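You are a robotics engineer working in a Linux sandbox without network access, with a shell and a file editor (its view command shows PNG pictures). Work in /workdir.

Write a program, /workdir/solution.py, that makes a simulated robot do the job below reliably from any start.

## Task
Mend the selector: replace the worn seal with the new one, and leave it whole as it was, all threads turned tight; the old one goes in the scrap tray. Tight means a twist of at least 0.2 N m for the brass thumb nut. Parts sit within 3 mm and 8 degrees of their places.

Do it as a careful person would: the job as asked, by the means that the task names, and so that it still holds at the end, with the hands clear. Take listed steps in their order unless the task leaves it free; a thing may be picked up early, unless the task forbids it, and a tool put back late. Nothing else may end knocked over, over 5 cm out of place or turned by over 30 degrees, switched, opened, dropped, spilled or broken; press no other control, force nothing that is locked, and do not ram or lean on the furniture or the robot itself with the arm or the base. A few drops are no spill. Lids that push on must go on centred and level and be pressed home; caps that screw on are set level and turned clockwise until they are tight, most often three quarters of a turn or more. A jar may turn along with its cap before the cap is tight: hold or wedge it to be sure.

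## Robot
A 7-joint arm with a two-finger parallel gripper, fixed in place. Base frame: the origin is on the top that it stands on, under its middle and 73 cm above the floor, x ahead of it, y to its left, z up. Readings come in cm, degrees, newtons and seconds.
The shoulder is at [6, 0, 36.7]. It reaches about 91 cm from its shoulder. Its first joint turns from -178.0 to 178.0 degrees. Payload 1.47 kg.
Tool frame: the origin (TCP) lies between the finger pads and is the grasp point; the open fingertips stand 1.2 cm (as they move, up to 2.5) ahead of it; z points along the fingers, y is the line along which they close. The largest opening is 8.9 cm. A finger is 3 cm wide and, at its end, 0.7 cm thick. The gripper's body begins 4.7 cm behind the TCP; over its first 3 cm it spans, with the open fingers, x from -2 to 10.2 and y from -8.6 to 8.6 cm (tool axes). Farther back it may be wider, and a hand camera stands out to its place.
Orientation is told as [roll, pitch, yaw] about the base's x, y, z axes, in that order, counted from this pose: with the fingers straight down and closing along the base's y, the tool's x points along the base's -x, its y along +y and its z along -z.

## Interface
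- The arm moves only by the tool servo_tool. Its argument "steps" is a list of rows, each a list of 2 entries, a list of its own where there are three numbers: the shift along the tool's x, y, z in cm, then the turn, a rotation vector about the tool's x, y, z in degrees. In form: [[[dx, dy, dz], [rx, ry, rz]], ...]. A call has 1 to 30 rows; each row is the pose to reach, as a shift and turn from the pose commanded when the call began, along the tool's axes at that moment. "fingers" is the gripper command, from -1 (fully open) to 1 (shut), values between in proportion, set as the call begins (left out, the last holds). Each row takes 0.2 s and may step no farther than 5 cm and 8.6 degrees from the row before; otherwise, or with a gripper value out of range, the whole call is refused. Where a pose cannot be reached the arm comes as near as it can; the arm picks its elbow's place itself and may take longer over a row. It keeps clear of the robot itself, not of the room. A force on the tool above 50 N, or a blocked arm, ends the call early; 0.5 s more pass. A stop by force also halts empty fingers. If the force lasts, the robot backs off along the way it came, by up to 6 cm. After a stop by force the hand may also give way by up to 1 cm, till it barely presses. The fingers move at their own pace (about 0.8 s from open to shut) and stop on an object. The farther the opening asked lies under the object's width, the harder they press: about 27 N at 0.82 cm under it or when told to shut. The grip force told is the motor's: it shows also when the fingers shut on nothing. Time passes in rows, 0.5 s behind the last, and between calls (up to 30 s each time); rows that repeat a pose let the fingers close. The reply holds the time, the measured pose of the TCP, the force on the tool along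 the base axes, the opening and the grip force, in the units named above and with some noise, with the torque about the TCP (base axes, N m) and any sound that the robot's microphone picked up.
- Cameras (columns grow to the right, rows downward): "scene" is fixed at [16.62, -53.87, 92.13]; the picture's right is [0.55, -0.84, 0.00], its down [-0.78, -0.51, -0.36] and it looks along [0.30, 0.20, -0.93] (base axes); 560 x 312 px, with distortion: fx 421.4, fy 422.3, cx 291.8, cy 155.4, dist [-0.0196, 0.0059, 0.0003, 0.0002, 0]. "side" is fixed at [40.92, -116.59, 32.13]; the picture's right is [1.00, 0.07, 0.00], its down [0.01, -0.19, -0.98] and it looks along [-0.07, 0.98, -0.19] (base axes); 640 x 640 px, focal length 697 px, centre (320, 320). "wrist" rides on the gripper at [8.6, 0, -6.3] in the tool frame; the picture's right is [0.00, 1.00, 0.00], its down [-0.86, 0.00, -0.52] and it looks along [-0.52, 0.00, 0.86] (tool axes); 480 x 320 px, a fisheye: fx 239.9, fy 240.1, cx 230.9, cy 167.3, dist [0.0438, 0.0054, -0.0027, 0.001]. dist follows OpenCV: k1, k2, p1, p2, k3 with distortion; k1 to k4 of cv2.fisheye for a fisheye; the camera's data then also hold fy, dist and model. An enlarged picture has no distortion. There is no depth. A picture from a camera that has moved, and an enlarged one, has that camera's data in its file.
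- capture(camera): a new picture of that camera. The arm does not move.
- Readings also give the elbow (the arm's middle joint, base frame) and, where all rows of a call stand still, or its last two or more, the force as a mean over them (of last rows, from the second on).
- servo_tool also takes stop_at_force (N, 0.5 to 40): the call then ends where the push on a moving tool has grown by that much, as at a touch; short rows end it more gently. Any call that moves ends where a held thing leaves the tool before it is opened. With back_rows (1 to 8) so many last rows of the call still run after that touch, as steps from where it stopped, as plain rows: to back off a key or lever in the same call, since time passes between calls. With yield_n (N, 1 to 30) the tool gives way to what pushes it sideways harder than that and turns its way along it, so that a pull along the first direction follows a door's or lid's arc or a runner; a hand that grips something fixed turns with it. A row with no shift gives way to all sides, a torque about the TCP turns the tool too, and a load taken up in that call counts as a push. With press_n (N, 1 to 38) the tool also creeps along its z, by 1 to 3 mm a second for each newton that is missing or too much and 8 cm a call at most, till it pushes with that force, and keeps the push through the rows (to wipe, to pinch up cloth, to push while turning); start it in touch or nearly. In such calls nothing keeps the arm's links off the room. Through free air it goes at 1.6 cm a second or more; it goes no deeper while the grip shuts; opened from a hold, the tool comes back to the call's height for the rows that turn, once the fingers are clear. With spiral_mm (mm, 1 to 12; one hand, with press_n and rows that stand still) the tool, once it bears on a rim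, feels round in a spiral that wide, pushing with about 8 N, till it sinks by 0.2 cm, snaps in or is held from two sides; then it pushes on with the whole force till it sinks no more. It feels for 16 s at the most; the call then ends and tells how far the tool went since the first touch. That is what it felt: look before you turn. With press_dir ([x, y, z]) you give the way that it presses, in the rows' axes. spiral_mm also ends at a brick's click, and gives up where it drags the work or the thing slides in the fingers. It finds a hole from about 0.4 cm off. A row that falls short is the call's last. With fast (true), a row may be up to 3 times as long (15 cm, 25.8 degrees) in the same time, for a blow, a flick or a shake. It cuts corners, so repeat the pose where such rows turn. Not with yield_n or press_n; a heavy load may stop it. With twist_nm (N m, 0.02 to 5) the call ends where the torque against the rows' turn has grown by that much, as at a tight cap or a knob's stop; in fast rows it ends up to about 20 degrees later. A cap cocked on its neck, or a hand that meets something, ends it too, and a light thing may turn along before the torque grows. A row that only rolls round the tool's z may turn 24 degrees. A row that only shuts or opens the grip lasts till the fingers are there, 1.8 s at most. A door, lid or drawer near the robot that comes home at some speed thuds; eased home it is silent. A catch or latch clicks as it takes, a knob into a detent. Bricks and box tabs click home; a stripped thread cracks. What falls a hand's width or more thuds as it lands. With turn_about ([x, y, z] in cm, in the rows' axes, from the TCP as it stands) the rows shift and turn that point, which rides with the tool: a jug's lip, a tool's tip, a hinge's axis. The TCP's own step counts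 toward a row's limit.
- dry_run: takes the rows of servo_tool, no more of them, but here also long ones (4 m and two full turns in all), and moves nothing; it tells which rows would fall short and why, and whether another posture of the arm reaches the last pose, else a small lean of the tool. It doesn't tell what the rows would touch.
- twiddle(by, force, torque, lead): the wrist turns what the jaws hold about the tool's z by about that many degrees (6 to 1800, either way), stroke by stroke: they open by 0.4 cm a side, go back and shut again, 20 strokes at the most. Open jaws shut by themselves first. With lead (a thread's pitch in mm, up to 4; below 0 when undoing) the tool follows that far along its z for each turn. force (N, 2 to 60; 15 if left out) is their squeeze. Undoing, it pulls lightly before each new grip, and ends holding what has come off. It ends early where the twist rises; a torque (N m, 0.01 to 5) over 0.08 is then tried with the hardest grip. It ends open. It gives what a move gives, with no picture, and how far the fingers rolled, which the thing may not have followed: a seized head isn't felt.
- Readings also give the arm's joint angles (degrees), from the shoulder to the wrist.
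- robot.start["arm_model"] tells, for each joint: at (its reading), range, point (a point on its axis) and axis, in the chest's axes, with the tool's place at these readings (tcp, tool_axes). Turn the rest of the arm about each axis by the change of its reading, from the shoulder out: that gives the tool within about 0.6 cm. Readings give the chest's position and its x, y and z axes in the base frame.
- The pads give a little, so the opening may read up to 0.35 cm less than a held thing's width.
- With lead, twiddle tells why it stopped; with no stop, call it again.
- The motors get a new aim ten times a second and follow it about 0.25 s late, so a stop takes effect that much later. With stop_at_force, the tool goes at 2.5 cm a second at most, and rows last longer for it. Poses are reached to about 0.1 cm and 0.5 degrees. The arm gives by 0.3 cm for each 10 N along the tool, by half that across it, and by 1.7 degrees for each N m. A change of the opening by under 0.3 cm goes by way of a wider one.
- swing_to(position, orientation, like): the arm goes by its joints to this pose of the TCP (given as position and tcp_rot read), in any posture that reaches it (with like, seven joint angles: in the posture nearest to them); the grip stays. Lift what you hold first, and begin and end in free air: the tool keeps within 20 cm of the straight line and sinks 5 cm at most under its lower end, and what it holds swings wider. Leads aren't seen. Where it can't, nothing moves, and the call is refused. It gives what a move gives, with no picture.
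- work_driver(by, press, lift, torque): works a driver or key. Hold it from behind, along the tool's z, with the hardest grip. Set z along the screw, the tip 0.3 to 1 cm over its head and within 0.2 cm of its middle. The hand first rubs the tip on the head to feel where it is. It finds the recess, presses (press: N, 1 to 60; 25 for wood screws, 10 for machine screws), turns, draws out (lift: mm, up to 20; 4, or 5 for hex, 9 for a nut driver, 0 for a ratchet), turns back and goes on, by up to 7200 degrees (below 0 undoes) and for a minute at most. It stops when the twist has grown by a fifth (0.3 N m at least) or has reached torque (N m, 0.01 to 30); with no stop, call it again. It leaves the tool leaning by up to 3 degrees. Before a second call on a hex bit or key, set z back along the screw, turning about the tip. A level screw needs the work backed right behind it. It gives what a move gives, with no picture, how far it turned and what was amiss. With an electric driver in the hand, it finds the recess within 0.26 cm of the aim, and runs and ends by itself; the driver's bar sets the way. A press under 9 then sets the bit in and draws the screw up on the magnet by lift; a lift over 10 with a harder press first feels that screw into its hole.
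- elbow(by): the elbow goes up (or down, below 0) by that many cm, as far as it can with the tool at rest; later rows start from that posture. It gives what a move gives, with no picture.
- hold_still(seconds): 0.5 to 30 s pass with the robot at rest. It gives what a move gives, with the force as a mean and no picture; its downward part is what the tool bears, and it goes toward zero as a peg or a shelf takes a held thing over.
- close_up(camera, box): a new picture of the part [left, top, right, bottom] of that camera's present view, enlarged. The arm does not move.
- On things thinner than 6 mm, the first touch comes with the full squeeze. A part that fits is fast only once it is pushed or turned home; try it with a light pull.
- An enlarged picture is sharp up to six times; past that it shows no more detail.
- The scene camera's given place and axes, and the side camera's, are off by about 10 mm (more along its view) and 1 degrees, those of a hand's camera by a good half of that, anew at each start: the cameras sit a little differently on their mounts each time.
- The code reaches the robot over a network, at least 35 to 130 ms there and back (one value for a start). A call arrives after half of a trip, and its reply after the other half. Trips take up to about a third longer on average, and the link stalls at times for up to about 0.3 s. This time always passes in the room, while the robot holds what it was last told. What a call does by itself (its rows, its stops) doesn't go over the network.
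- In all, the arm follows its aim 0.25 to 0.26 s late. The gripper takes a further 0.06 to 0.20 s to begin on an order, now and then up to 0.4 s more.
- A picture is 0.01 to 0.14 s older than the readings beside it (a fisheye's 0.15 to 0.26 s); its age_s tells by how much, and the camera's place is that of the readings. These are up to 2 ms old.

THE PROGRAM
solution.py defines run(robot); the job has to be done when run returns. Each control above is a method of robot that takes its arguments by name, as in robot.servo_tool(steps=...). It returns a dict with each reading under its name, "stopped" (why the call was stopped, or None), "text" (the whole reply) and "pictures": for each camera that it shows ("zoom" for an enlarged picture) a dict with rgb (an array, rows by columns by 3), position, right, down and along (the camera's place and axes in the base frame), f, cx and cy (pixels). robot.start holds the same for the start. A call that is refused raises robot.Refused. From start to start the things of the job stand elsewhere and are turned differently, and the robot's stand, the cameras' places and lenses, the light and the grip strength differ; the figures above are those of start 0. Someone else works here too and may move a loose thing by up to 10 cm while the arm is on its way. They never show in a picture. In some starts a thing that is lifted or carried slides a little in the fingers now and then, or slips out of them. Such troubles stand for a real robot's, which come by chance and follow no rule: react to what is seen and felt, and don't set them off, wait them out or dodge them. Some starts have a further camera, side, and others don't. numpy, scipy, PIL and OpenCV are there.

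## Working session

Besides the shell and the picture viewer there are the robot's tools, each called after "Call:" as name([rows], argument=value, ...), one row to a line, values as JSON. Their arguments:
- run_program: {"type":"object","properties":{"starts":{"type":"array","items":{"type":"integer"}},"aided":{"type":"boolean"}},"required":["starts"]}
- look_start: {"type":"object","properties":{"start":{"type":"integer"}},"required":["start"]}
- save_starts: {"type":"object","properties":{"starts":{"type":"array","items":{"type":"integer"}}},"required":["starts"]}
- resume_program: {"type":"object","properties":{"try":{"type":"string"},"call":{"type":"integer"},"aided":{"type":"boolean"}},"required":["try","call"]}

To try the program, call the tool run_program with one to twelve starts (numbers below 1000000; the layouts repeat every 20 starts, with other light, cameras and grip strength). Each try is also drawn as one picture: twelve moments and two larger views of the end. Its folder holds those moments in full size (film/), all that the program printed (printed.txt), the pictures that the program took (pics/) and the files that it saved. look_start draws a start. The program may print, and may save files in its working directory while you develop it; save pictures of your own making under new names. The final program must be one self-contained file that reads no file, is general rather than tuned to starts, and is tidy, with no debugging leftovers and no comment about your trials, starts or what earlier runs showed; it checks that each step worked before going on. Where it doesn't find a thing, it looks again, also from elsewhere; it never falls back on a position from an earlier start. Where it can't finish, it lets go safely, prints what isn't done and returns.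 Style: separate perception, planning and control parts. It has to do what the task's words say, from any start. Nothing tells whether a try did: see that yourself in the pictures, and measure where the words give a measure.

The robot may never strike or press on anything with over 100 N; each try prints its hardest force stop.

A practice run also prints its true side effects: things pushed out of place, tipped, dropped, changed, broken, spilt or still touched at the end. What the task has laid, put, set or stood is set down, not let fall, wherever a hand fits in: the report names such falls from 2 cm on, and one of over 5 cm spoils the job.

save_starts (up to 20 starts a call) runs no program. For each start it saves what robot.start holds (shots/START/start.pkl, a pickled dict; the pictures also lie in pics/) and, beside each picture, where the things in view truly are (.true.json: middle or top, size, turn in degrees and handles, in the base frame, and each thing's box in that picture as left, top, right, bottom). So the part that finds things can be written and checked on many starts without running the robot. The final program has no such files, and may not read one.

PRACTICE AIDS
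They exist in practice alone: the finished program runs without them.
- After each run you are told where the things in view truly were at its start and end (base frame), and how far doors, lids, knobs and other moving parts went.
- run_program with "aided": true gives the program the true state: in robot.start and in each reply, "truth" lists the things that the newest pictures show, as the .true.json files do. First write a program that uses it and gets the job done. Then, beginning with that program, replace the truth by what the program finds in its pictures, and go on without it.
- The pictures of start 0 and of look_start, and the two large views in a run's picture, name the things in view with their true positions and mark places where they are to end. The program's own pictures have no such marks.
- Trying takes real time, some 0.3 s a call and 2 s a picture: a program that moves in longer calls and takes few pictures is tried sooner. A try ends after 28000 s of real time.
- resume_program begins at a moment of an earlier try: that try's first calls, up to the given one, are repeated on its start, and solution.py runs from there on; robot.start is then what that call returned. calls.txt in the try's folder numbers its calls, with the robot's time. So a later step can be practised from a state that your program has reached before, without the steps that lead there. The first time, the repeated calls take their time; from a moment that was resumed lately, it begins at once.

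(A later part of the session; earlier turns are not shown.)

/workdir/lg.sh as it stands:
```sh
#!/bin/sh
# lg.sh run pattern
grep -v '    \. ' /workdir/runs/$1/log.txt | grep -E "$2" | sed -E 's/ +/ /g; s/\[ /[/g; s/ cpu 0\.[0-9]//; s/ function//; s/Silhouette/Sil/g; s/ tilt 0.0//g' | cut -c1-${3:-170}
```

```bash
cd /workdir && cat src/h_job.py
```

```text
# ============================================================================
# The job
# ============================================================================

class Scout:
    """Takes the camera to where it can see, and keeps the poses of the things up to date."""
    OVERVIEW_HEIGHT = 32.0
    CALIBRATION_POSES = ((100, 0, 15), (50, 7, 13), (0, 2, 20), (-20, -1, 13), (-60, 7, 13), (-120, 0, 15),
                         (-90, 4, 18), (20, 5, 15), (75, 3, 17))    # spin, way back from the ports, height

    def __init__(self, arm, eyes, reach):
        self.arm, self.eyes, self.reach = arm, eyes, reach
        self.world = self.planner = None

    def _mend_posture(self):
        self.arm.raise_elbow()
        if self.arm.wound_up and not self.arm.grip:
            self.arm.unwind()

    def travel(self, goal):
        self._mend_posture()
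        self.arm.move(*self.planner.route(self.arm.aim, goal, self.arm.opening, self.arm.grip))

    def overviews(self, point):
        """Wide pictures all round from high over a point."""
        arm = self.arm
        arm.move(arm.aim.at_height(max(arm.aim.p[2], self.OVERVIEW_HEIGHT)))
        self._mend_posture()
        for spin in np.copysign(120, self.reach.spin(arm.aim)) * np.array([1, 0, -1]):
            arm.move(self.reach.hand(point, spin).at_height(self.OVERVIEW_HEIGHT))
            yield self.eyes.wide()

    def _valve_hints(self):
        for view in self.eyes.fixed():
            yield from sight_valves(view)
        side = np.copysign(1, self.arm.aim.p[1])
        for bearing in side * np.array([80, 40, 0, -40, -80]):
            for view in list(self.overviews(50 * direction(bearing))):
                yield from sight_valves(view)

    def _calibrate(self, stator, valve):
        """Measures the wrist camera's mount and the seated stator; tells whether that worked."""
        guess, sightings = valve.at_height(PLATE_SEAT), []
        for spin, back, height in self.CALIBRATION_POSES:
            self._mend_posture()
            self.arm.move(self.reach.hand(valve.p + height * UP, spin) @ Pose([-back, 0, 0]))
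            seen = stator.sight(self.eyes.close(guess.apply(STATOR_HEIGHT * UP), 4.5), guess.apply(UP))
            sightings += [seen] if seen else []
            if len(sightings) >= 6:
                mount, pose = calibrate(sightings, self.eyes.mount, guess)
                if sum(misfit([seen], pose) < 0.04 for seen in sightings) >= 5:
                    self.eyes.mount, stator.pose = mount, pose
                    return True
        return False

    def survey(self, stator, tray, others):
        """Finds the valve, calibrates the camera on it and maps the table."""
        self.arm.open()
        for hint in self._valve_hints():
            if not self.reach.allows(self.reach.hand(hint.p + 20 * UP)):
                continue
            views = list(self.overviews(hint.p - 2 * unit(hint.p)))
            valves = [valve for view in views for valve in sight_valves(view) if flat_distance(valve.p, hint.p) < 12]
            if not valves:
                continue
            valve = Pose.level(np.median([valve.p for valve in valves], axis=0), valves[0].yaw)
            self.eyes.tint = self.eyes.tint * table_tint(views, valve)
            if self._calibrate(stator, valve):
                break
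        else:
            raise Lost("the valve was not found")
        views = [self.eyes.corrected(view.picture, view.hand) for view in views]
        trays = (tray.locate_in(view, place) for view in views for place in tray.glimpses(view, 0))
        tray.pose = next(filter(None, trays), None)
        self.world = World(stator.pose.at_height(0), [stator, tray, *others])
        self.world.map_table(views)
        self.planner = Planner(self.reach, self.world)

    def _places(self, part, view):
        """Places on the table or the valve where a wide picture may show the part, nearest first."""
        world, places = self.world, []
        for z in (0.0, BODY_SIZE[2], NUT_SEAT):
            places += [place for place in part.glimpses(view, z)
                       if world.room(place) > -0.6 * part.size[1] and abs(world.ground(place, part) - z) < 1.6]
        last = world.valve.p if part.pose is None else part.pose.p
        places = [place for place in places if not self._taken(part, place)]
        return sorted(places, key=lambda place: flat_distance(place, last) + 4 * max(place[2] - last[2], 0))

    def _taken(self, part, place):
        return any(type(other) is type(part) and other is not part and flat_distance(other.middle, place) < 1.5
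                   for other in self.world.things)

    def _examine(self, part, point, spin):
        """Looks closely at a point from two sides; tells whether the part was measured there."""
        try:
            lookouts = self.planner.lookouts(point, spin, FULL_OPENING, part)
        except Trouble:
            return False
        sightings = []
        for hand in lookouts:
            self.travel(hand)
            self.arm.open()
            seen = part.sight(self.eyes.close(point, max(4.5, 0.42 * part.size[0])), point)
            if seen is None:
                return False
            sightings.append(seen)
            point = seen.view.on_level(seen.pixels.mean(axis=0), point[2])
        pose = part.locate(sightings, lambda trial: self.world.gap_under(part, trial))
        if pose is None or self._taken(part, pose.apply(part.size[2] / 2 * UP)):
            return False
        part.pose = pose
        return True

    def _wide_views(self):
        """Ever wider looks: from here, from over the valve, from the room, from round the valve."""
        yield self.eyes.wide()
        for offset in ((0, 0, 0), None, (-18, -8, 0), (-18, 14, 0), (0, -14, 0)):
            point = self.world.valve.apply(offset or (-18, -8, 0))
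            if self.reach.allows(self.reach.hand(point).at_height(self.OVERVIEW_HEIGHT)):
                self.travel(self.reach.hand(point).at_height(self.OVERVIEW_HEIGHT))
                yield from list(self.overviews(point) if offset else self.eyes.fixed())

    def find(self, part):
        """Measures the part where it was last seen, or else searches for it."""
        spin = float(np.clip(self.reach.spin(self.arm.aim), -45, 30))
        if part.pose is not None and self._examine(part, part.middle, spin):
            return
        visited = []
        for view in self._wide_views():
            for place in self._places(part, view)[:4]:
                visits = sum(flat_distance(place, earlier) < 2.5 for earlier in visited)
                visited.append(place)
                if visits < 3 and self._examine(part, place, (-75, 45, -15)[visits]):
                    return
        raise Lost(f"the {part.name} was not found")

    def find_tray(self, tray):
        for view in self._wide_views():
            for place in self._places(tray, view)[:2]:
                self.travel(self.planner.lookouts(place + 5 * UP, 0, self.arm.opening, tray)[0])
                pose = tray.locate_in(self.eyes.close(place, 10), place)
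                if pose is not None:
                    tray.pose = pose
                    self.world.map_table([self.eyes.wide()])
                    return
        raise Lost(f"the {tray.name} was not found")

    def glance_round(self, busy):
        """Takes rough note of where the other things on the table lie now."""
        self.travel(self.reach.hand(self.world.valve.p).at_height(20))
        views = list(self.overviews(self.world.valve.apply([-2, 0, 0])))
        for thing in self.world.things:
            if thing is not busy and thing.pose is not None and thing.pose.p[2] < 0.25:
                places = [place for view in views for place in self._places(thing, view) if place[2] < 3]
                shift = min((place - thing.middle for place in places), key=np.linalg.norm, default=0 * UP)
                if 1.0 < np.linalg.norm(shift) < 12:
                    thing.pose = thing.pose.shifted(shift)

    def confirm(self, part):
        """Looks at the part from where the hand is; tells whether it still lies as it was seen."""
        seen = part.sight(self.eyes.close(part.middle, 3.0), part.middle)
        if seen is None:
            return False
        across_sight = np.linalg.svd([part.middle - seen.view.camera.p])[2][1:]
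        pose = fit([seen], part.pose, across_sight, UP)
        if np.linalg.norm(pose.p - part.pose.p) > 0.35 or misfit([seen], pose) > 1.5 * part.tolerance:
            return False
        part.pose = pose
        return True

    def check_grip(self):
        """Looks at a part that is held straight, and takes note if it has slid."""
        self.arm.settle()
        grip, hand = self.arm.grip, self.arm.hand
        part = grip.part
        part.pose = hand @ (grip.shown or grip.pose)
        seen = part.sight(self.eyes.close(part.middle, 3.0), part.middle) if grip.slant < 25 else None
        if seen is None:
            return
        freedoms = [(UP, ()), (FREE, hand.R[:, 1])]      # an outline hardly shows depth: first try a sag
        if isinstance(seen, Marks):
            freedoms = [(FREE, [hand.R[:, 1], part.pose.axis])]
        poses = (fit([seen], part.pose, *freedom) for freedom in freedoms)
        pose = next((pose for pose in poses if misfit([seen], pose) < part.tolerance), None)
        if pose is None:
            return
        shown = hand.inverse() @ pose
        if grip.shown is None:
            grip.shown = shown
        elif np.mean(np.abs(seen.errors(part.pose) - seen.errors(pose))) > seen.NOISE:
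            grip.pose, grip.shown = shown @ grip.shown.inverse() @ grip.pose, shown


class Handler:
    """Picks parts up, sets them down and turns the nuts."""
    STROKE = 290.0
    HOVER = 1.2

    def __init__(self, arm, scout):
        self.arm, self.scout = arm, scout
        self.reach, self.planner = scout.reach, scout.planner
        self.doubted = None     # where a part was last looked for in vain from over it

    def rise(self, by):
        self.arm.move(self.arm.aim.shifted(by * UP))

    def _descend(self, hand):
        """Lowers the open fingers to a grasp, by feel for the last stretch."""
        self.arm.move(hand.shifted(1.7 * UP))
        if self.arm.feel(hand, force=4.0, step=0.25):
            if self.arm.hand.p[2] > hand.p[2] + 0.3:
                self.reach.missed.append(hand)
                raise Blocked("the hand met something")
            self.rise(0.15)

    def _take_hold(self, part):
        """Notes how the part sits between the shut fingers, which centre it."""
        self.scout.confirm(part)
        pose = self.arm.hand.inverse() @ part.pose
        pose = pose.shifted([0, -pose.apply(part.size[2] / 2 * UP)[1], 0])
        self.arm.grip = Grip(part, self.arm.opening, pose)
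        self.scout.check_grip()

    def can_pick(self, part):
        try:
            self.planner.grasp(part, self.arm.aim)
        except Trouble:
            return False
        return True

    def pick(self, part):
        arm = self.arm
        if arm.grip:
            return
        hand, middle = self.planner.grasp(part, arm.aim), part.middle
        arm.open(part.waist[0] + JAW_PLAY)
        self.scout.travel(hand.shifted(3.5 * UP))
        measured_again = self.doubted is not None and np.linalg.norm(middle - self.doubted) < 0.2
        if not self.scout.confirm(part) and not measured_again:
            self.doubted = middle
            raise Trouble(f"the {part.name} is not where it was seen")
        self._descend(hand.shifted(part.middle - middle))
        if not arm.shut_on(part) and not (part.toppled and arm.opening > 0.8):
            raise Trouble(f"the fingers missed the {part.name}")
        self._take_hold(part)
        if arm.feel(arm.aim.shifted(2.4 * UP), force=15.0, step=0.3):
            arm.open(part.waist[0] + JAW_PLAY)
            raise Trouble(f"the {part.name} does not come up")

    def _bring(self, hand_for, hover):
        """Carries the held part over its goal; hand_for() is the hand there, for the grip as it is."""
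        self.scout.travel(hand_for().shifted(hover * UP))
        for _ in range(3):
            before = self.arm.grip.pose
            self.scout.check_grip()
            if self.arm.grip.pose is before:
                break
            self.scout.travel(hand_for().shifted(hover * UP))
        return self.arm.aim.shifted(-hover * UP)

    def _touch_down(self, hand, force=3.0):
        """Lowers the held part till it touches; tells how far over the goal that was."""
        if not self.arm.feel(hand.shifted(-0.9 * UP), force):
            raise Trouble(f"nothing was felt under the {self.arm.grip.part.name}")
        return self.arm.hand.p[2] - hand.p[2]

    def let_go(self):
        self.arm.open(self.arm.grip.part.waist[0] + RELEASE_PLAY)
        self.rise(3.5)

    def park(self):
        arm = self.arm
        hand = self._bring(lambda: self.planner.parking(arm.grip, arm.aim), self.HOVER)
        if self._touch_down(hand) > 0.65:
            self.reach.missed.append(hand)
            raise Blocked(f"something lies where the {arm.grip.part.name} was to go")
        self.let_go()

    def lay_in(self, tray):
        arm, scout = self.arm, self.scout
        for _ in range(3):
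            hand = self._bring(lambda: self.planner.scrapping(arm.grip, tray, arm.aim), 7.0)
            pose = tray.locate_in(scout.eyes.wide(), tray.middle)
            if pose is not None and flat_distance(pose.p, tray.pose.p) < 0.6:
                break
            scout.find_tray(tray)
        else:
            raise Trouble("the tray does not stay where it was seen")
        arm.move(hand.shifted(3.2 * UP))
        if self._touch_down(hand.shifted(-0.7 * UP)) > 1.0:
            self.reach.missed.append(hand)
            raise Trouble("the hand met the tray's rim")
        self.let_go()

    def _press_home(self, hand, play):
        """Lowers the held part into its seat, feeling round for it if it lands on a rim."""
        if self._touch_down(hand, force=7.0) > play:
            self.arm.wait(press_n=6, spiral_mm=3)
            if self.arm.hand.p[2] > hand.p[2] + play:
                raise BadGrip(f"the {self.arm.grip.part.name} did not go into its seat")

    def seat(self, seats, hover):
        """Puts the held part into one of these equivalent poses."""
        def hand_for():
            hand = self.planner.seating(self.arm.grip, seats, self.arm.aim)
            if hand is None or self.arm.grip.slant > 6 or self.arm.grip.overlap < 0.3:
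                raise BadGrip(f"the {self.arm.grip.part.name} is not held straight")
            return hand

        self._press_home(self._bring(hand_for, hover), 0.3)
        self.let_go()

    def _over_nut(self, nut, stud, spin):
        """Brings the open fingers round a nut that is on its stud, clear of the plate."""
        height = max(nut.pose.p[2], NUT_SEAT) + 0.35 + fingertip(2 * NUT_RADIUS)
        hand = self.reach.hand(stud, spin).at_height(height)
        self.arm.open(2 * NUT_RADIUS + JAW_PLAY)
        self.scout.travel(hand.shifted(3.5 * UP))
        self.arm.settle()
        self._descend(hand)

    def _regrip(self, nut, stud, roll):
        """Opens, rolls back for the next stroke and shuts again."""
        arm = self.arm
        arm.open(2 * NUT_RADIUS + 1.0)
        arm.screw(roll, pitch=0)
        arm.settle(0.5)
        arm.move(self.reach.hand(stud, self.reach.spin(arm.aim)).at_height(arm.aim.p[2]))
        self._grip_nut(nut)

    def _grip_nut(self, nut):
        if not self.arm.shut_on(nut):
            raise Trouble(f"the fingers missed the {nut.name}")

    def _lift_off(self, nut):
        if self.arm.feel(self.arm.aim.shifted(1.0 * UP), force=6.0):
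            self.arm.open(2 * NUT_RADIUS + 1.0)
            raise Trouble(f"the {nut.name} hangs on its thread")

    def unscrew(self, nut, stud):
        arm = self.arm
        self._over_nut(nut, stud, -self.STROKE / 2)
        self._grip_nut(nut)
        height = arm.aim.p[2]
        for _ in range(12):
            if not arm.screw(-self.STROKE):
                raise Trouble(f"the {nut.name} does not turn")
            if not arm.tug():
                break
            self._regrip(nut, stud, self.STROKE)
        else:
            raise Trouble(f"the {nut.name} does not come off")
        self._lift_off(nut)
        nut.pose = Pose(stud).at_height(nut.pose.p[2] + arm.aim.p[2] - height)
        self._take_hold(nut)

    def start_nut(self, nut, stud):
        """Sets the held nut on its stud and turns it with a light push till the thread has taken."""
        arm = self.arm

        def hand_for():
            grip = arm.grip
            if grip.slant > 4 or abs(grip.pose.p[0]) > 0.3 or grip.overlap < 0.4:
                raise BadGrip(f"the {nut.name} is not held straight")
            hand = self.reach.hand(stud, self.STROKE / 2).at_height(NUT_SEAT + THREAD_LENGTH)
            return hand @ Pose(-grip.pose.p)

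        for _ in range(3):
            self._press_home(self._bring(hand_for, 1.6), 0.28)
            for _ in range(2):
                pivot = arm.hand.local(stud + STUD_TOP * UP)
                arm.screw(self.STROKE / 2, pitch=0, step=8, press_n=3, turn_about=pivot.tolist())
            if arm.tug():
                return
            self._lift_off(nut)
        raise BadGrip(f"the thread of the {nut.name} did not take")

    def run_down(self, nut, stud, slack):
        """Turns the started nut clockwise till it meets resistance, then back by slack."""
        arm = self.arm
        for _ in range(12):
            self._regrip(nut, stud, -self.STROKE)
            if not arm.screw(self.STROKE, twist_nm=0.1):
                break
        if slack:
            self._regrip(nut, stud, self.reach.spin(arm.aim))
            arm.screw(-slack)
        arm.open(2 * NUT_RADIUS + JAW_PLAY)
        self.rise(3.5)

    def tighten(self, nut, stud):
        """Turns the nut till the fingers slip on it; tells whether it then bore a proof torque."""
        arm = self.arm

        def roll_back():
            arm.open(2 * NUT_RADIUS + JAW_PLAY)
            arm.screw(self.reach.spin(arm.aim) - self.STROKE / 2, pitch=0)

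        self._over_nut(nut, stud, self.STROKE / 2)
        for torque in PROOF_TORQUES:
            for _ in range(2):      # brisk strokes knock on the knurls, and so turn harder than a steady twist
                self._grip_nut(nut)
                arm.screw(self.STROKE, pitch=0)
                roll_back()
            tight = arm.twist(torque)
            roll_back()
            if tight:
                break
        self.rise(3.5)
        return tight


class Job:
    """The steps of the repair in their order; each is repeated till it is seen to be done."""
    TRIES = 15

    def __init__(self, robot):
        reach = Reach(robot.start)
        self.refused = robot.Refused
        self.arm = Arm(robot, reach)
        self.scout = Scout(self.arm, Eyes(robot, self.arm), reach)
        self.world = self.handler = None
        self.nuts = [Nut("near nut"), Nut("far nut")]
        self.stator, self.tray = Stator("stator head"), Tray("scrap tray")
        self.worn, self.new = WornSeal("worn seal"), NewSeal("new seal")

    def steps(self):
        return [("find the valve", lambda: self.persist(None, self.find_valve)),
                ("find the new seal and the tray", lambda: self.persist(None, self.find_loose_things)),
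                ("take the near nut off", lambda: self.take_off_nut(0)),
                ("take the far nut off", lambda: self.take_off_nut(1)),
                ("lift the stator head off", self.take_off_stator),
                ("put the worn seal in the scrap tray", self.scrap_worn_seal),
                ("fit the new seal", self.fit_new_seal),
                ("put the stator head back", self.fit_stator),
                ("screw the near nut on", lambda: self.fit_nut(0, slack=PLATE_ROCK)),
                ("screw the far nut on", lambda: self.fit_nut(1, slack=0)),
                ("tighten both nuts", self.tighten_nuts),
                ("see that the worn seal is still in the tray", self.check_tray)]

    def find_valve(self):
        self.scout.survey(self.stator, self.tray, [*self.nuts, self.worn, self.new])
        self.world, self.handler = self.scout.world, Handler(self.arm, self.scout)
        self.worn.pose = self.world.valve.at_height(ROTOR_TOP)
        for nut, stud in zip(self.nuts, self.world.studs):
            nut.pose = Pose(stud).at_height(NUT_SEAT)
        return True

    def find_loose_things(self):
        self.scout.find(self.new)
        self.scout.find_tray(self.tray)
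        return True

    def persist(self, part, attempt):
        """Repeats an attempt on a part till it tells that its step is done."""
        trouble = None
        for _ in range(self.TRIES):
            try:
                if trouble:
                    self.recover(trouble, part)
                trouble = None
                if attempt():
                    return
            except Lost:
                raise
            except (Trouble, self.refused) as error:
                print(f"Trouble: {error}.")
                trouble = error
        raise Trouble(f"{self.TRIES} tries failed")

    def recover(self, trouble, part):
        self.back_off()
        self.arm.free_wrist()
        self.arm.raise_elbow()
        if self.arm.wound_up:
            self.arm.unwind()
        if isinstance(trouble, Blocked):
            self.scout.glance_round(part)
        if isinstance(trouble, BadGrip) and self.arm.grip:
            self.handler.park()

    def back_off(self):
        """Raises the hand a little, having let go of what it grips but does not carry."""
        if self.arm.squeezing and not self.arm.grip:
            self.arm.open(max(self.arm.opening + JAW_PLAY, 4.0))
        self.arm.feel(self.arm.aim.shifted(3.5 * UP), force=20.0, step=0.5)

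    def achieve(self, part, done, act):
        """Acts on a part till it is seen to lie as wanted."""
        def attempt():
            if not self.arm.grip:
                self.scout.find(part)
                if done():
                    return True
            act()
            return False

        self.persist(part, attempt)

    @staticmethod
    def stands_aside(part):
        return part.pose.p[2] < 0.25 and part.pose.tilt < 5

    @staticmethod
    def on_stud(nut, stud):
        return flat_distance(nut.pose.p, stud) < 0.3 and NUT_SEAT - 0.3 < nut.pose.p[2] < STUD_TOP

    def seated(self, part, height):
        error = self.world.valve.at_height(height).inverse() @ part.pose
        return np.linalg.norm(error.p) < 0.22 and error.tilt < 3 and abs(wrap(error.yaw, 180)) < 6

    def take_nut(self, nut, stud):
        if not self.arm.grip and self.on_stud(nut, stud):
            self.handler.unscrew(nut, stud)
        self.handler.pick(nut)

    def take_off_nut(self, index):
        nut, stud = self.nuts[index], self.world.studs[index]

        def act():
            self.take_nut(nut, stud)
            self.handler.park()

        self.achieve(nut, lambda: self.stands_aside(nut), act)

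    def take_off_stator(self):
        def act():
            self.handler.pick(self.stator)
            self.handler.park()

        self.achieve(self.stator, lambda: self.stands_aside(self.stator), act)

    def scrap_worn_seal(self):
        def act():
            self.handler.pick(self.worn)
            self.handler.lay_in(self.tray)

        def done():
            return self.tray.holds(self.worn) and not (self.worn.fell and self.handler.can_pick(self.worn))

        self.achieve(self.worn, done, act)

    def check_tray(self):
        self.scout.find_tray(self.tray)
        self.scrap_worn_seal()

    def fit_new_seal(self):
        seat = self.world.valve.at_height(ROTOR_TOP)

        def act():
            self.handler.pick(self.new)
            self.handler.seat([seat, seat @ Pose.level(0 * UP, 180)], KEY_TOP - ROTOR_TOP + 1.0)

        self.achieve(self.new, lambda: self.seated(self.new, ROTOR_TOP), act)

    def fit_stator(self):
        def act():
            self.handler.pick(self.stator)
            self.handler.seat([self.world.valve.at_height(PLATE_SEAT)], STUD_TOP - PLATE_SEAT + 1.0)

        self.achieve(self.stator, lambda: self.seated(self.stator, PLATE_SEAT), act)

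    def fit_nut(self, index, slack):
        nut, stud = self.nuts[index], self.world.studs[index]

        def act():
            self.take_nut(nut, stud)
            self.handler.start_nut(nut, stud)
            self.handler.run_down(nut, stud, slack)

        self.achieve(nut, lambda: self.on_stud(nut, stud) and nut.pose.p[2] < NUT_SEAT + 0.2, act)

    def tighten_nuts(self):
        """Tightens the nuts by turns, so that the plate stays level, till each has twice proved tight."""
        proofs = [0, 0]

        def attempt():
            for index in (1, 0):
                if proofs[index] < 2:
                    proofs[index] += self.handler.tighten(self.nuts[index], self.world.studs[index])
            return min(proofs) == 2

        self.persist(None, attempt)

    def withdraw(self):
        """Sets down what is still held and takes the hand clear."""
        try:
            if self.arm.grip:
                self.handler.park()
        except Trouble:
            if self.arm.grip:
                self.arm.feel(self.arm.aim.at_height(2.0))
        self.arm.open(self.arm.opening + JAW_PLAY)
        self.arm.feel(self.arm.aim.at_height(max(self.arm.aim.p[2], 20.0)), force=10.0, step=0.5)


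def run(robot):
    job = Job(robot)
    steps = job.steps()
    try:
        while steps:
            steps[0][1]()
            steps.pop(0)
    except (Trouble, robot.Refused) as trouble:
        print(f"Stopped: {trouble}. Not done: {'; '.join(name for name, _ in steps)}.")
    job.withdraw()
```

```bash
cd /workdir && cat src/e_hand.py src/g_control.py; cat dbg_sd.py; cat dbg_log.py
```

```text
# ============================================================================
# Planning
# ============================================================================

FULL_OPENING, HALF_FINGER = 8.9, 1.5
CAMERA_PLACE = (8.6, 0.0, -6.3)
TIP_CLEARANCE = 0.25
JAW_PLAY, RELEASE_PLAY = 1.3, 0.8    # how much wider than a part the fingers open to take and to leave it
MAX_SPIN, MAX_LEAN = 150.0, 55.0


def hand_axes(yaw, lean=(0, 0, 0)):
    """Tool axes for fingers down and turned by yaw, then leant by a rotation vector."""
    return turn(lean) @ turn(yaw * UP) @ np.diag([-1.0, 1.0, -1.0])


def yaw_and_lean(hand):
    lean = turn_between(-UP, hand.axis)
    return heading(-turn(-lean) @ hand.R[:, 0]), lean


def fingertip(opening):
    """How far the fingertips stand ahead of the TCP."""
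    return float(np.interp(opening, [0, 1.2, 2.5, 3.2, 4, 5, 6, 7.5, 8.9],
                           [2.44, 2.56, 2.54, 2.52, 2.44, 2.30, 2.13, 1.75, 1.24]))


def hand_points(opening):
    """Points on the outside of the fingers, the gripper, its camera and the wrist, in the tool frame."""
    tip, across = fingertip(opening), np.linspace(-HALF_FINGER, HALF_FINGER, 5)

    def sides(*outward):
        return [side * (opening / 2 + y) for y in outward for side in (-1, 1)]

    swing = np.degrees(np.arccos((opening / 2 - 0.9) / 5.5)) - 50
    link = np.linspace((0, 3.9, 4.8), (0, 5.5, 1.6), 5) @ turn([-swing, 0, 0]) + (1.0, 3.5, -9.1)
    return np.vstack([
        *(link * (x, y, 1) for x in (-1, 1) for y in (-1, 1)),
        lattice(across, sides(0, 0.9), tip - np.arange(5)),
        lattice((-0.8, 0, 0.8), sides(1.6), tip - np.arange(1, 5)),
        lattice((-1, 1), sides(2.3), [tip - 5]),
        lattice((-2, 0, 2), range(-4, 5, 2), [-4.7]),
        lattice((-3.7, 3.7), range(-5, 6, 2), [-7.5]),
        lattice((4, 5.5, 7, 8.5, 10, 11.5), np.linspace(-3, 3, 5), [-5.5]),
        lattice((-6, -4.8), np.linspace(-3, 3, 5), [-7.5, -11.5]),
        ring(6.0, [-12, -18, -24], 12)])


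class Reach:
    """What the arm can reach, from the lengths in its model and the poses that it fell short of."""
    FOLDED = 21.0           # the wrist comes no nearer to the first joint's axis

    def __init__(self, start):
        model = start["arm_model"]
        points, tcp = np.array(model["point"], float), np.array(model["tcp"], float)
        tool_z = np.array(model["axis"][6], float)
        self.shoulder = np.array(start["chest position"]) + points[1] @ np.array(start["chest axes"])
        self.length = np.linalg.norm(points[3] - points[1]) + np.linalg.norm(points[5] - points[3])
        self.wrist_behind = abs(np.dot(tcp - points[5], tool_z))
        self.wrist_aside = np.linalg.norm(np.cross(tcp - points[5], tool_z))
        self.missed = []

    def bearing(self, point):
        return heading(point - self.shoulder)

    def spin(self, hand):
        """The hand's turn away from the middle of the last joint's range."""
        return wrap(yaw_and_lean(hand)[0] - self.bearing(hand.p) - 180)

    def hand(self, point, spin=0.0, outward=0.0):
        """The hand at a point, with this spin, its fingers leant away from the robot."""
        bearing = self.bearing(np.asarray(point, float))
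        return Pose(point, hand_axes(bearing + 180 + spin, outward * direction(bearing - 90)))

    def slack(self, hand):
        """How much farther the arm could stretch with the hand there."""
        flange = hand.p - self.wrist_behind * hand.axis - self.shoulder
        along = np.dot(flange, hand.axis)
        across = np.linalg.norm(flange - along * hand.axis) - self.wrist_aside
        return self.length - np.hypot(along, across)

    def elbow_room(self, hand):
        """How much farther the arm could fold with the hand there."""
        return flat_distance(hand.p - self.wrist_behind * hand.axis, self.shoulder) - self.FOLDED

    def allows(self, hand):
        spin = self.spin(hand)
        missed = any(np.linalg.norm(hand.p - pose.p) < 4 and abs(spin - self.spin(pose)) < 25
                     for pose in self.missed)
        return self.slack(hand) > 0.8 and self.elbow_room(hand) > 0 and abs(spin) <= MAX_SPIN and not missed

    def between(self, start, goal, last_joint=0.0):
        """The way from start to goal as a function on 0..1, and the angle that it turns by."""
        (yaw, lean), (_, goal_lean) = yaw_and_lean(start), yaw_and_lean(goal)
        spin = wrap(self.spin(start) + last_joint) - last_joint
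        swing = self.spin(goal) - spin + wrap(self.bearing(goal.p) - self.bearing(start.p))

        def pose(t):
            return Pose(start.p + t * (goal.p - start.p),
                        hand_axes(yaw + t * swing, lean + t * (goal_lean - lean)))
        return pose, abs(swing) + np.linalg.norm(goal_lean - lean)


# ============================================================================
# Control
# ============================================================================

class Arm:
    """Moves the hand in the base frame and notices when a held part is gone."""

    def __init__(self, robot, reach):
        self.robot, self.reach = robot, reach
        self.reply = robot.start
        self.aim, self.fixes = self.hand, 1
        self.grip = None
        self.at_rest = True

    @property
    def hand(self):
        rotation = Rotation.from_euler("xyz", self.reply["tcp_rot"], degrees=True)
        return Pose(self.reply["position"], rotation.as_matrix() @ hand_axes(0))

    @property
    def opening(self):
        return self.reply["finger_gap"]

    @property
    def squeezing(self):
        return self.reply["gripper_force"] > 5

    @property
    def force(self):
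        return np.array(self.reply.get("mean force", self.reply["wrist_force"]), float)

    def _check_grip(self):
        if self.grip and self.opening < self.grip.opening - 0.6:
            raise Trouble(f"the {self._part_with(fell=True).name} slipped out of the fingers")

    def _part_with(self, fell=False):
        grip, self.grip = self.grip, None
        grip.part.pose, grip.part.fell = self.hand @ grip.pose, fell
        return grip.part

    def _servo(self, rows, **options):
        """Runs rows; tells whether all of them were reached."""
        self.reply = self.robot.servo_tool(steps=np.asarray(rows, float).tolist(), **options)
        self.at_rest = False
        goal = self.aim @ Pose(rows[-1][0], turn(rows[-1][1]))
        whole = not self.reply["stopped"] and "out of reach" not in self.reply["text"]
        if whole and "press_n" not in options:
            self.aim = goal
        elif "stop_at_force" in options and "on the row's line" in self.reply["text"]:
            way = unit(goal.p - self.aim.p)
            self.aim = self.aim.shifted(way * np.dot(self.hand.p - self.aim.p, way))
        else:
            self.aim, self.fixes = self.hand, 1
        self._check_grip()
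        return whole

    def follow(self, poses, **options):
        """Goes through poses that are a row apart; tells whether it got to the last."""
        poses = list(poses)
        while poses:
            rows = []
            while poses and len(rows) < 30 and (not rows or np.linalg.norm(rows[-1][1]) < 165):
                step = self.aim.inverse() @ poses.pop(0)
                rows.append([step.p, turn_vector(step.R)])
            if not self._servo(rows, **options):
                return False
        return True

    def _line(self, start, goal, step, eased=False):
        way, angle = self.reach.between(start, goal, self.reply["joint angles"][6] if start is self.aim else 0)
        rows = max(np.linalg.norm(goal.p - start.p) / step, angle / 8)
        speeds = np.ones(int(rows) + 1)
        if eased and rows > 0.3:
            speeds = np.convolve(speeds, np.ones(3))
        return [way(t) for t in np.cumsum(speeds) / speeds.sum()]

    def move(self, *waypoints):
        """Goes through free air, gently if it carries something."""
        legs = zip([self.aim, *waypoints], waypoints)
        step = 1.6 if self.grip else 3.0
        if not self.follow(pose for start, goal in legs for pose in self._line(start, goal, step, eased=True)):
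            self.reach.missed.append(waypoints[-1])
            raise Trouble(f"a move fell short ({self.reply['stopped'] or 'out of reach'})")

    def _note(self, reply):
        """Takes the reply of a call that moves the arm in its own way."""
        self.reply = reply
        self.aim, self.fixes, self.at_rest = self.hand, 1, False
        self._check_grip()

    def raise_elbow(self):
        """Brings the elbow up again if it has drifted aside."""
        aside = direction(self.reach.bearing(self.aim.p) + 90)
        if abs(np.dot(self.reply["elbow"] - self.reach.shoulder, aside)) > 13:
            self._note(self.robot.elbow(by=30))

    def free_wrist(self):
        """Rolls back if the last joint is at its end."""
        last_joint = self.reply["joint angles"][6]
        if abs(last_joint) > 168:
            self.screw(-np.copysign(90, last_joint), pitch=0, step=8)

    @property
    def wound_up(self):
        """Whether the shoulder has turned so far round that its first joint may come to its end."""
        return abs(self.reply["joint angles"][2]) > 85

    def unwind(self):
        """Swings the arm back to its usual posture, high up and where the upper arm stands upright."""
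        bearing = self.reach.bearing(self.aim.p)
        self.move(self.aim.at_height(max(self.aim.p[2], 15.0)),
                  self.reach.hand(self.reach.shoulder + 48 * direction(bearing)))
        self._note(self.robot.swing_to(position=self.reply["position"], orientation=self.reply["tcp_rot"],
                                       like=[bearing, 0, 0, 120, 0, 60, 0]))

    def settle(self, seconds=1.0):
        """Comes to rest in free air."""
        self.reply = self.robot.hold_still(seconds=seconds)
        self.at_rest = True
        # Rows count from the commanded pose, which is not told: it is taken as the mean of the readings.
        error = self.aim.inverse() @ self.hand
        self.fixes = min(self.fixes + 1, 8)
        self.aim = self.aim @ Pose(error.p / self.fixes, turn(turn_vector(error.R) / self.fixes))
        self._check_grip()

    def feel(self, goal, force=3.0, step=0.15):
        """Goes straight toward goal till it meets this force; tells whether it did."""
        return not self.follow(self._line(self.aim, goal, step), stop_at_force=force)

    def wait(self, rows=3, **options):
        return self._servo(np.zeros((rows, 2, 3)), **options)

    def open(self, opening=FULL_OPENING):
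        if self.grip:
            self._part_with()
        if abs(self.opening - opening) > 0.3:
            self.wait(1, fingers=float(np.clip(1 - 2 * opening / FULL_OPENING, -1, 1)))

    def shut_on(self, part):
        """Shuts the fingers; tells whether they stopped at the part's width."""
        self.wait(1, fingers=1.0)
        return -0.45 < self.opening - part.waist[0] < 0.25

    def screw(self, angle, pitch=THREAD_PITCH, step=23.0, **options):
        """Rolls clockwise by angle along a thread; tells whether it got all the way."""
        count = int(abs(angle) / step) + 1
        rows = [[[0, 0, pitch * a / 360], [0, 0, a]] for a in np.linspace(0, angle, count + 1)[1:]]
        return self._servo(rows, **options)

    def tug(self):
        """Pulls lightly upward; tells whether what the fingers hold is fast. If not, it stays lifted."""
        home = self.aim
        for lift in (0.2, 0.4):
            self.follow([home.shifted(lift * UP)] * 4)
            if self.force[2] < -2.8:
                self.follow([home])
                return True
        return False

    def twist(self, torque):
        """Shuts the fingers as they roll, so that the torque counts from zero; tells whether it was reached."""
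        self.screw(280, pitch=0, step=10, fingers=1.0, twist_nm=torque)
        return "torque grew" in (self.reply["stopped"] or "")


class Eyes:
    """Takes pictures; the wrist camera's come with corrected pose and colours."""

    def __init__(self, robot, arm):
        self.robot, self.arm = robot, arm
        self.finder = View(robot.start["pictures"]["wrist"])
        self.mount, self.tint = arm.hand.inverse() @ self.finder.camera, 1.0

    def corrected(self, picture, hand=None):
        return WristView(picture, hand or self.arm.hand, self.mount, self.tint)

    def fixed(self):
        """Pictures of the cameras that stand in the room."""
        for camera in self.robot.start["pictures"]:
            if camera != "wrist":
                yield View(self.robot.capture(camera=camera)["pictures"][camera])

    def wide(self):
        if not self.arm.at_rest:
            self.arm.settle()
        return self.corrected(self.robot.capture(camera="wrist")["pictures"]["wrist"])

    def close(self, point, radius):
        """An enlarged wrist picture of what lies within radius of a point."""
        if not self.arm.at_rest:
            self.arm.settle()
        finder = self.finder
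        finder.camera = self.arm.hand @ self.mount
        half = np.clip(radius * finder.scale_at(point), 40, 155)
        middle = np.clip(finder.project(point), half, finder.size - half)
        box = [int(edge) for edge in (*(middle - half), *(middle + half))]
        return self.corrected(self.robot.close_up(camera="wrist", box=box)["pictures"]["zoom"])



def _truth(name):
    U=_S.capture(camera='scene').get('truth',[]); U=U['things'] if isinstance(U,dict) else U
    V=_S.capture(camera='wrist').get('truth',[]); V=V['things'] if isinstance(V,dict) else V
    for x in U+V:
        if x['name']==name: return '%s t%d'%(np.round(_J.world.valve.local(x['centre'])).astype(int).tolist(),x['tilt'])
_D={'arm':False}
_move=Arm.move
def _m(s,*w):
    if _D['arm'] and s.grip and isinstance(s.grip.part,Stator) and len(w)>=3 and min(flat_distance(q.p,_J.world.valve.p) for q in w)<1 and flat_distance(w[0].p,w[-1].p)>6:
        _D['arm']=False
        P=[p for a,b in zip([s.aim,*w],w) for p in s._line(a,b,1.6,eased=True)]
        ks=[i for i,p in enumerate(P[:-3]) if p.p[2]>w[1].p[2]-.5]; k=int(_D['rng'].choice(ks))
        s.follow(P[:k+1]); at=_J.world.valve.inverse()@s.aim@s.grip.pose; s._part_with(fell=True)
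        s.follow(P[k+1:k+25],fingers=0.0); s.grip=None; _J.stator.pose=s.aim.shifted(-3.4*UP); _J.stator.pose.R=_J.world.valve.R
        s.feel(s.aim.at_height(25),force=20,step=1); s.settle()
        print(len(w),np.round(at.p).astype(int).tolist(),round(at.yaw),'>',_truth('stator head'),end=' ')
        raise Trouble('x')
    return _move(s,*w)
Arm.move=_m
_off=Job.take_off_stator
def _stress(s):
    _D['rng']=np.random.default_rng(int(abs(s.arm.robot.start['position'][0])*100))
    for k in range(4):
        _D['arm']=True; _off(s); _D['arm']=True; s.fit_stator()
    raise Lost('end of test')
Job.take_off_stator=_stress
_steps=Job.steps
Job.steps=lambda s:_steps(s)[:5]


# ---- development logging ----
import pickle,time,traceback
np.set_printoptions(precision=3,suppress=True,linewidth=200)
_H={}
class _Spy:
    def __init__(s,r): s.r=r; s.start=r.start; s.Refused=r.Refused; s.n=0; s.t=0; s.f=open('log.txt','w')
    def log(s,*a): print('%3d %6.1f'%(s.n,s.t),*a,file=s.f,flush=True)
    def __getattr__(s,name):
        def call(**k):
            s.n+=1; r=getattr(s.r,name)(**k); s.t=r.get('time',s.t)
            for p in r.get('pictures',{}).values(): _H[tuple(p['position'])]=(_J.arm.hand.p,_J.arm.hand.R)
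            kk={a:b for a,b in k.items() if a!='steps'}
            if name not in('capture','close_up'):
                s.log('   .',name[:5],len(k.get('steps',[])),np.round(k['steps'][-1],2).ravel().tolist() if 'steps' in k else '',kk,'p',r['position'],'F',r['wrist_force'],'M',r['moment'],'gap',r['finger_gap'],r['gripper_force'],'j7',r['joint angles'][6],r['stopped'] or '', [l for l in r['text'].split('\n') if 'sound' in l.lower() or 'reach' in l or 'heard' in l] or '','J',np.round(r['joint angles'][:4]).astype(int).tolist(),'E',round(r['elbow'][2]))
            return r
        return call
def _show(x):
    if isinstance(x,Pose):
        q=_J.scout.world.valve.inverse()@x if _J.scout.world else x
        return 'P(%s yaw %.1f tilt %.1f)'%(q.p,q.yaw,q.tilt)
    if isinstance(x,Part): return x.name+':'+_show(x.pose)
    if isinstance(x,(list,tuple)): return '['+' '.join(_show(y) for y in x)+']'
    if isinstance(x,(Marks,Silhouette,View,Grip)) or callable(x): return type(x).__name__
    if isinstance(x,float): return '%.3f'%x
    return str(x)
def _trace(cls,*names,extra=None):
    for name in names:
        def mk(f,name):
            def g(self,*a,**k):
                t=time.process_time()
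                try: r=f(self,*a,**k)
                except Exception as e: _S.log(name,'RAISED',repr(e)); raise
                _S.log(name,_show(a),'->',_show(r),extra(self,a,r) if extra else '','cpu %.1f'%(time.process_time()-t)); return r
            return g
        setattr(cls,name,mk(getattr(cls,name),name))
def _gp(p): return 'None' if p is None else '%s sl %.1f yaw %.1f'%(p.p,180-p.tilt,p.yaw)
_trace(Scout,'_examine','find_tray','confirm','glance_round')
_trace(Scout,'_calibrate',extra=lambda s,a,r:(s.eyes.mount.p,turn_vector(s.eyes.mount.R),s.eyes.tint))
_trace(Scout,'check_grip',extra=lambda s,a,r:'pose '+_gp(s.arm.grip.pose)+' shown '+_gp(s.arm.grip.shown))
_trace(Part,'locate',extra=lambda s,a,r:r and round(misfit(a[0],r),3))
_trace(Tray,'locate_in')
_trace(Handler,'pick','park','_touch_down','unscrew','start_nut','run_down','tighten','seat','lay_in')
_trace(Planner,'grasp','parking','scrapping',extra=lambda s,a,r:'spin %.0f'%s.reach.spin(r))
_cal=calibrate
def calibrate(S,m,g):
    r=_cal(S,m,g); _S.log('calibrate',np.array([misfit([x],r[1]) for x in S])); return r
_fit=fit
def fit(S,g,sh,tu=()):
    r=_fit(S,g,sh,tu)
    import sys
    if sys._getframe(1).f_code.co_name in('confirm','check_grip'): _S.log('  fit d',_J.arm.hand.R.T@(r.p-g.p),'rot',_J.arm.hand.R.T@turn_vector(r.R@g.R.T),'mis %.3f chg %.3f'%(misfit(S,r),np.mean(np.abs(S[0].errors(g)-S[0].errors(r)))))
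    return r
_init=Job.__init__
def _i(s,r):
    global _J
    _J=s; _init(s,r)
Job.__init__=_i
def _side():
    if 'side' in _S.start['pictures']:
        v=View(_S.start['pictures']['side'])
        for i,s in enumerate(_J.world.studs):
            c=v.project(s+8*UP); cv2.imwrite('nut%d_%d.png'%(i,_S.n),_S.close_up(camera='side',box=[int(c[0]-45),int(c[1]-45),int(c[0]+45),int(c[1]+45)])['pictures']['zoom']['rgb'][...,::-1])
def _after(name):
    f=getattr(Job,name)
    def g(s,*a,**k):
        r=f(s,*a,**k)
        try: _side()
        except Exception as e: _S.log('side',e)
        return r
    setattr(Job,name,g)
_after('find_valve'); _after('check_tray')
_run=run
def run(robot):
    global _S
    _S=_Spy(robot)
    try: _run(_S)
    except Exception: _S.log(traceback.format_exc()); print(traceback.format_exc()[-600:])
    pickle.dump(_H,open('hands.pkl','wb')); e=_J.scout.eyes; v=_J.scout.world and _J.scout.world.valve
    pickle.dump(((e.mount.p,e.mount.R),e.tint,v and (v.p,v.R)),open('state.pkl','wb'))
```

```bash
cd /workdir && ls runs/058_start49 runs/058_start66; cat runs/058_start49/printed.txt | tail -40; ./lg.sh 058_start49 'RAISED|DROP|grasp|seating|parking' 200 | tail -40
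```

```text
runs/058_start49:
calls.txt
film
film.png
hands.pkl
log.txt
nut0_29.png
nut1_30.png
pics
printed.txt
solution.py
state.pkl

runs/058_start66:
calls.txt
film
film.png
hands.pkl
log.txt
nut0_29.png
nut1_30.png
pics
printed.txt
solution.py
state.pkl
5 [0, 9, 10] -90 > [1, 10, 4] t20 Trouble: x.
Trouble: the stator head is not held straight.
5 [0, 0, 10] 90 > [0, 0, 8] t0 Trouble: x.
5 [0, -6, 10] -90 > [0, -9, 4] t22 Trouble: x.
Trouble: the stator head is not held straight.
Trouble: the stator head is not held straight.
Trouble: the stator head is not held straight.
Trouble: the stator head is not held straight.
Trouble: the stator head is not held straight.
Trouble: the stator head is not held straight.
Trouble: the stator head is not held straight.
Trouble: the stator head is not held straight.
Trouble: the stator head is not held straight.
Trouble: the stator head is not held straight.
Trouble: the stator head is not held straight.
Trouble: the stator head is not held straight.
Trouble: the stator head is not held straight.
Trouble: the stator head is not held straight.
Trouble: the stator head is not held straight.
Stopped: 15 tries failed. Not done: lift the stator head off.
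502 812.0 parking [Grip P([-7.97 -18.038 9.47 ] yaw 28.3 tilt 180.0)] -> P([-8.025 -18.014 3.532] yaw 30.0 tilt 180.0) spin 52
515 831.3 grasp [stator head:P([-7.913 -18.012 0.067] yaw -178.4) P([-6.934 -17.87 10.558] yaw 8.4 tilt 180.0)] -> P([-7.913 -18.012 3.597] yaw -21.6 tilt 180.0) spin 0
527 846.9 seat RAISED BadGrip('the stator head is not held straight')
528 849.1 parking [Grip P([-7.907 -18.023 9.475] yaw -21.5 tilt 180.0)] -> P([-13.995 -14.001 3.462] yaw -60.0 tilt 179.9) spin -41
541 868.4 grasp [stator head:P([-14.077 -13.972 -0.026] yaw 142.9) P([-13.635 -14.913 10.584] yaw -64.2 tilt 180.0)] -> P([-14.077 -13.972 3.504] yaw -19.2 tilt 180.0) spin 0
553 884.9 seat RAISED BadGrip('the stator head is not held straight')
554 887.1 parking [Grip P([-14.109 -13.943 9.416] yaw -19.2 tilt 180.0)] -> P([-14.007 -15.993 3.449] yaw -0.0 tilt 179.8) spin 22
567 906.3 grasp [stator head:P([-13.913 -16.019 0.052] yaw 162.1) P([-12.948 -16.164 10.525] yaw -7.1 tilt 180.0)] -> P([-13.913 -16.019 3.582] yaw -22.1 tilt 180.0) spin 0
579 923.6 seat RAISED BadGrip('the stator head is not held straight')
580 925.8 parking [Grip P([-13.927 -16.016 9.464] yaw -22.1 tilt 180.0)] -> P([-14.029 -15.983 3.428] yaw -30.0 tilt 179.8) spin -8
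593 944.7 grasp [stator head:P([-13.982 -16.039 -0.003] yaw 154.5) P([-13.149 -16.656 10.572] yaw -37.1 tilt 180.0)] -> P([-13.982 -16.039 3.527] yaw -22.2 tilt 180.0) spin 0
605 960.0 seat RAISED BadGrip('the stator head is not held straight')
606 962.2 parking [Grip P([-13.995 -16.019 9.442] yaw -22.2 tilt 180.0)] -> P([-14.014 -18. 3.551] yaw 0.0 tilt 179.9) spin 25
619 981.8 grasp [stator head:P([-13.936 -18.044 0.015] yaw 176.7) P([-12.98 -17.943 10.518] yaw 5.0 tilt 180.0)] -> P([-13.936 -18.044 3.545] yaw -25.0 tilt 180.0) spin 0
631 997.5 seat RAISED BadGrip('the stator head is not held straight')
632 999.7 parking [Grip P([-13.964 -18.016 9.468] yaw -24.9 tilt 180.0)] -> P([-14.028 -13.951 3.558] yaw -60.0 tilt 179.9) spin -41
645 1018.9 grasp [stator head:P([-13.962 -14.025 0.009] yaw 141.6) P([-13.527 -14.932 10.518] yaw -64.2 tilt 180.0)] -> P([-13.962 -14.025 3.539] yaw -19.2 tilt 180.0) spin 0
657 1035.4 seat RAISED BadGrip('the stator head is not held straight')
658 1037.6 parking [Grip P([-13.969 -14.044 9.461] yaw -19.2 tilt 179.9)] -> P([-13.967 -16.007 3.588] yaw 0.0 tilt 179.8) spin 22
671 1056.9 grasp [stator head:P([-13.882 -16.016 -0.007] yaw 160.8) P([-12.887 -16.151 10.525] yaw -7.1 tilt 180.0)] -> P([-13.882 -16.016 3.523] yaw -22.1 tilt 180.0) spin 0
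683 1072.1 seat RAISED BadGrip('the stator head is not held straight')
684 1074.3 parking [Grip P([-13.906 -15.981 9.442] yaw -22.0 tilt 179.9)] -> P([-12.017 -15.978 3.522] yaw -30.0 tilt 179.7) spin -9
697 1093.6 grasp [stator head:P([-11.871 -15.938 0.052] yaw 152.8) P([-11.084 -16.509 10.511] yaw -35.8 tilt 180.0)] -> P([-11.871 -15.938 3.582] yaw -20.8 tilt 180.0) spin 0
709 1109.2 seat RAISED BadGrip('the stator head is not held straight')
710 1111.2 parking [Grip P([-11.876 -15.915 9.479] yaw -20.8 tilt 179.9)] -> P([-12.041 -18.007 3.511] yaw 0.0 tilt 179.8) spin 24
723 1130.3 grasp [stator head:P([-12.014 -18.01 -0.028] yaw 173.4) P([-10.97 -17.86 10.534] yaw 6.3 tilt 180.0)] -> P([-12.014 -18.01 3.502] yaw -23.8 tilt 180.0) spin 0
735 1146.5 seat RAISED BadGrip('the stator head is not held straight')
736 1148.7 parking [Grip P([-12.055 -17.973 9.455] yaw -23.8 tilt 180.0)] -> P([-14.062 -15.973 3.636] yaw -30.0 tilt 179.8) spin -8
749 1167.9 grasp [stator head:P([-13.965 -15.989 0.013] yaw 167.1) P([-13.181 -16.556 10.513] yaw -37.1 tilt 180.0)] -> P([-13.965 -15.989 3.543] yaw -22.1 tilt 180.0) spin 0
761 1183.6 seat RAISED BadGrip('the stator head is not held straight')
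762 1185.8 parking [Grip P([-13.956 -15.967 9.462] yaw -22.1 tilt 179.9)] -> P([-13.975 -16.006 3.584] yaw -30.0 tilt 179.8) spin -8
775 1204.8 grasp [stator head:P([-13.977 -16. 0.013] yaw 159.5) P([-13.187 -16.588 10.525] yaw -37.1 tilt 180.0)] -> P([-13.977 -16. 3.543] yaw -22.1 tilt 180.0) spin 0
787 1220.1 seat RAISED BadGrip('the stator head is not held straight')
788 1222.3 parking [Grip P([-13.971 -15.991 9.444] yaw -22.1 tilt 180.0)] -> P([-13.986 -16.012 3.535] yaw -30.0 tilt 179.9) spin -8
801 1241.4 grasp [stator head:P([-13.979 -16.065 0.005] yaw 151.9) P([-13.18 -16.669 10.532] yaw -37.2 tilt 180.0)] -> P([-13.979 -16.065 3.535] yaw -22.2 tilt 180.0) spin 0
813 1257.5 seat RAISED BadGrip('the stator head is not held straight')
814 1259.7 parking [Grip P([-13.958 -16.046 9.423] yaw -22.2 tilt 180.0)] -> P([-13.938 -18. 3.469] yaw 0.0 tilt 179.9) spin 25
827 1278.7 grasp [stator head:P([-13.981 -18.027 0.047] yaw 174.3) P([-13.019 -17.933 10.514] yaw 5.0 tilt 180.0)] -> P([-13.981 -18.027 3.577] yaw -25.0 tilt 180.0) spin 0
839 1294.4 seat RAISED BadGrip('the stator head is not held straight')
839 1294.4 parking [Grip P([-13.991 -18.017 5.981] yaw -25.0 tilt 180.0)] -> P([-14.013 -13.985 3.528] yaw -60.0 tilt 179.9) spin -41
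```

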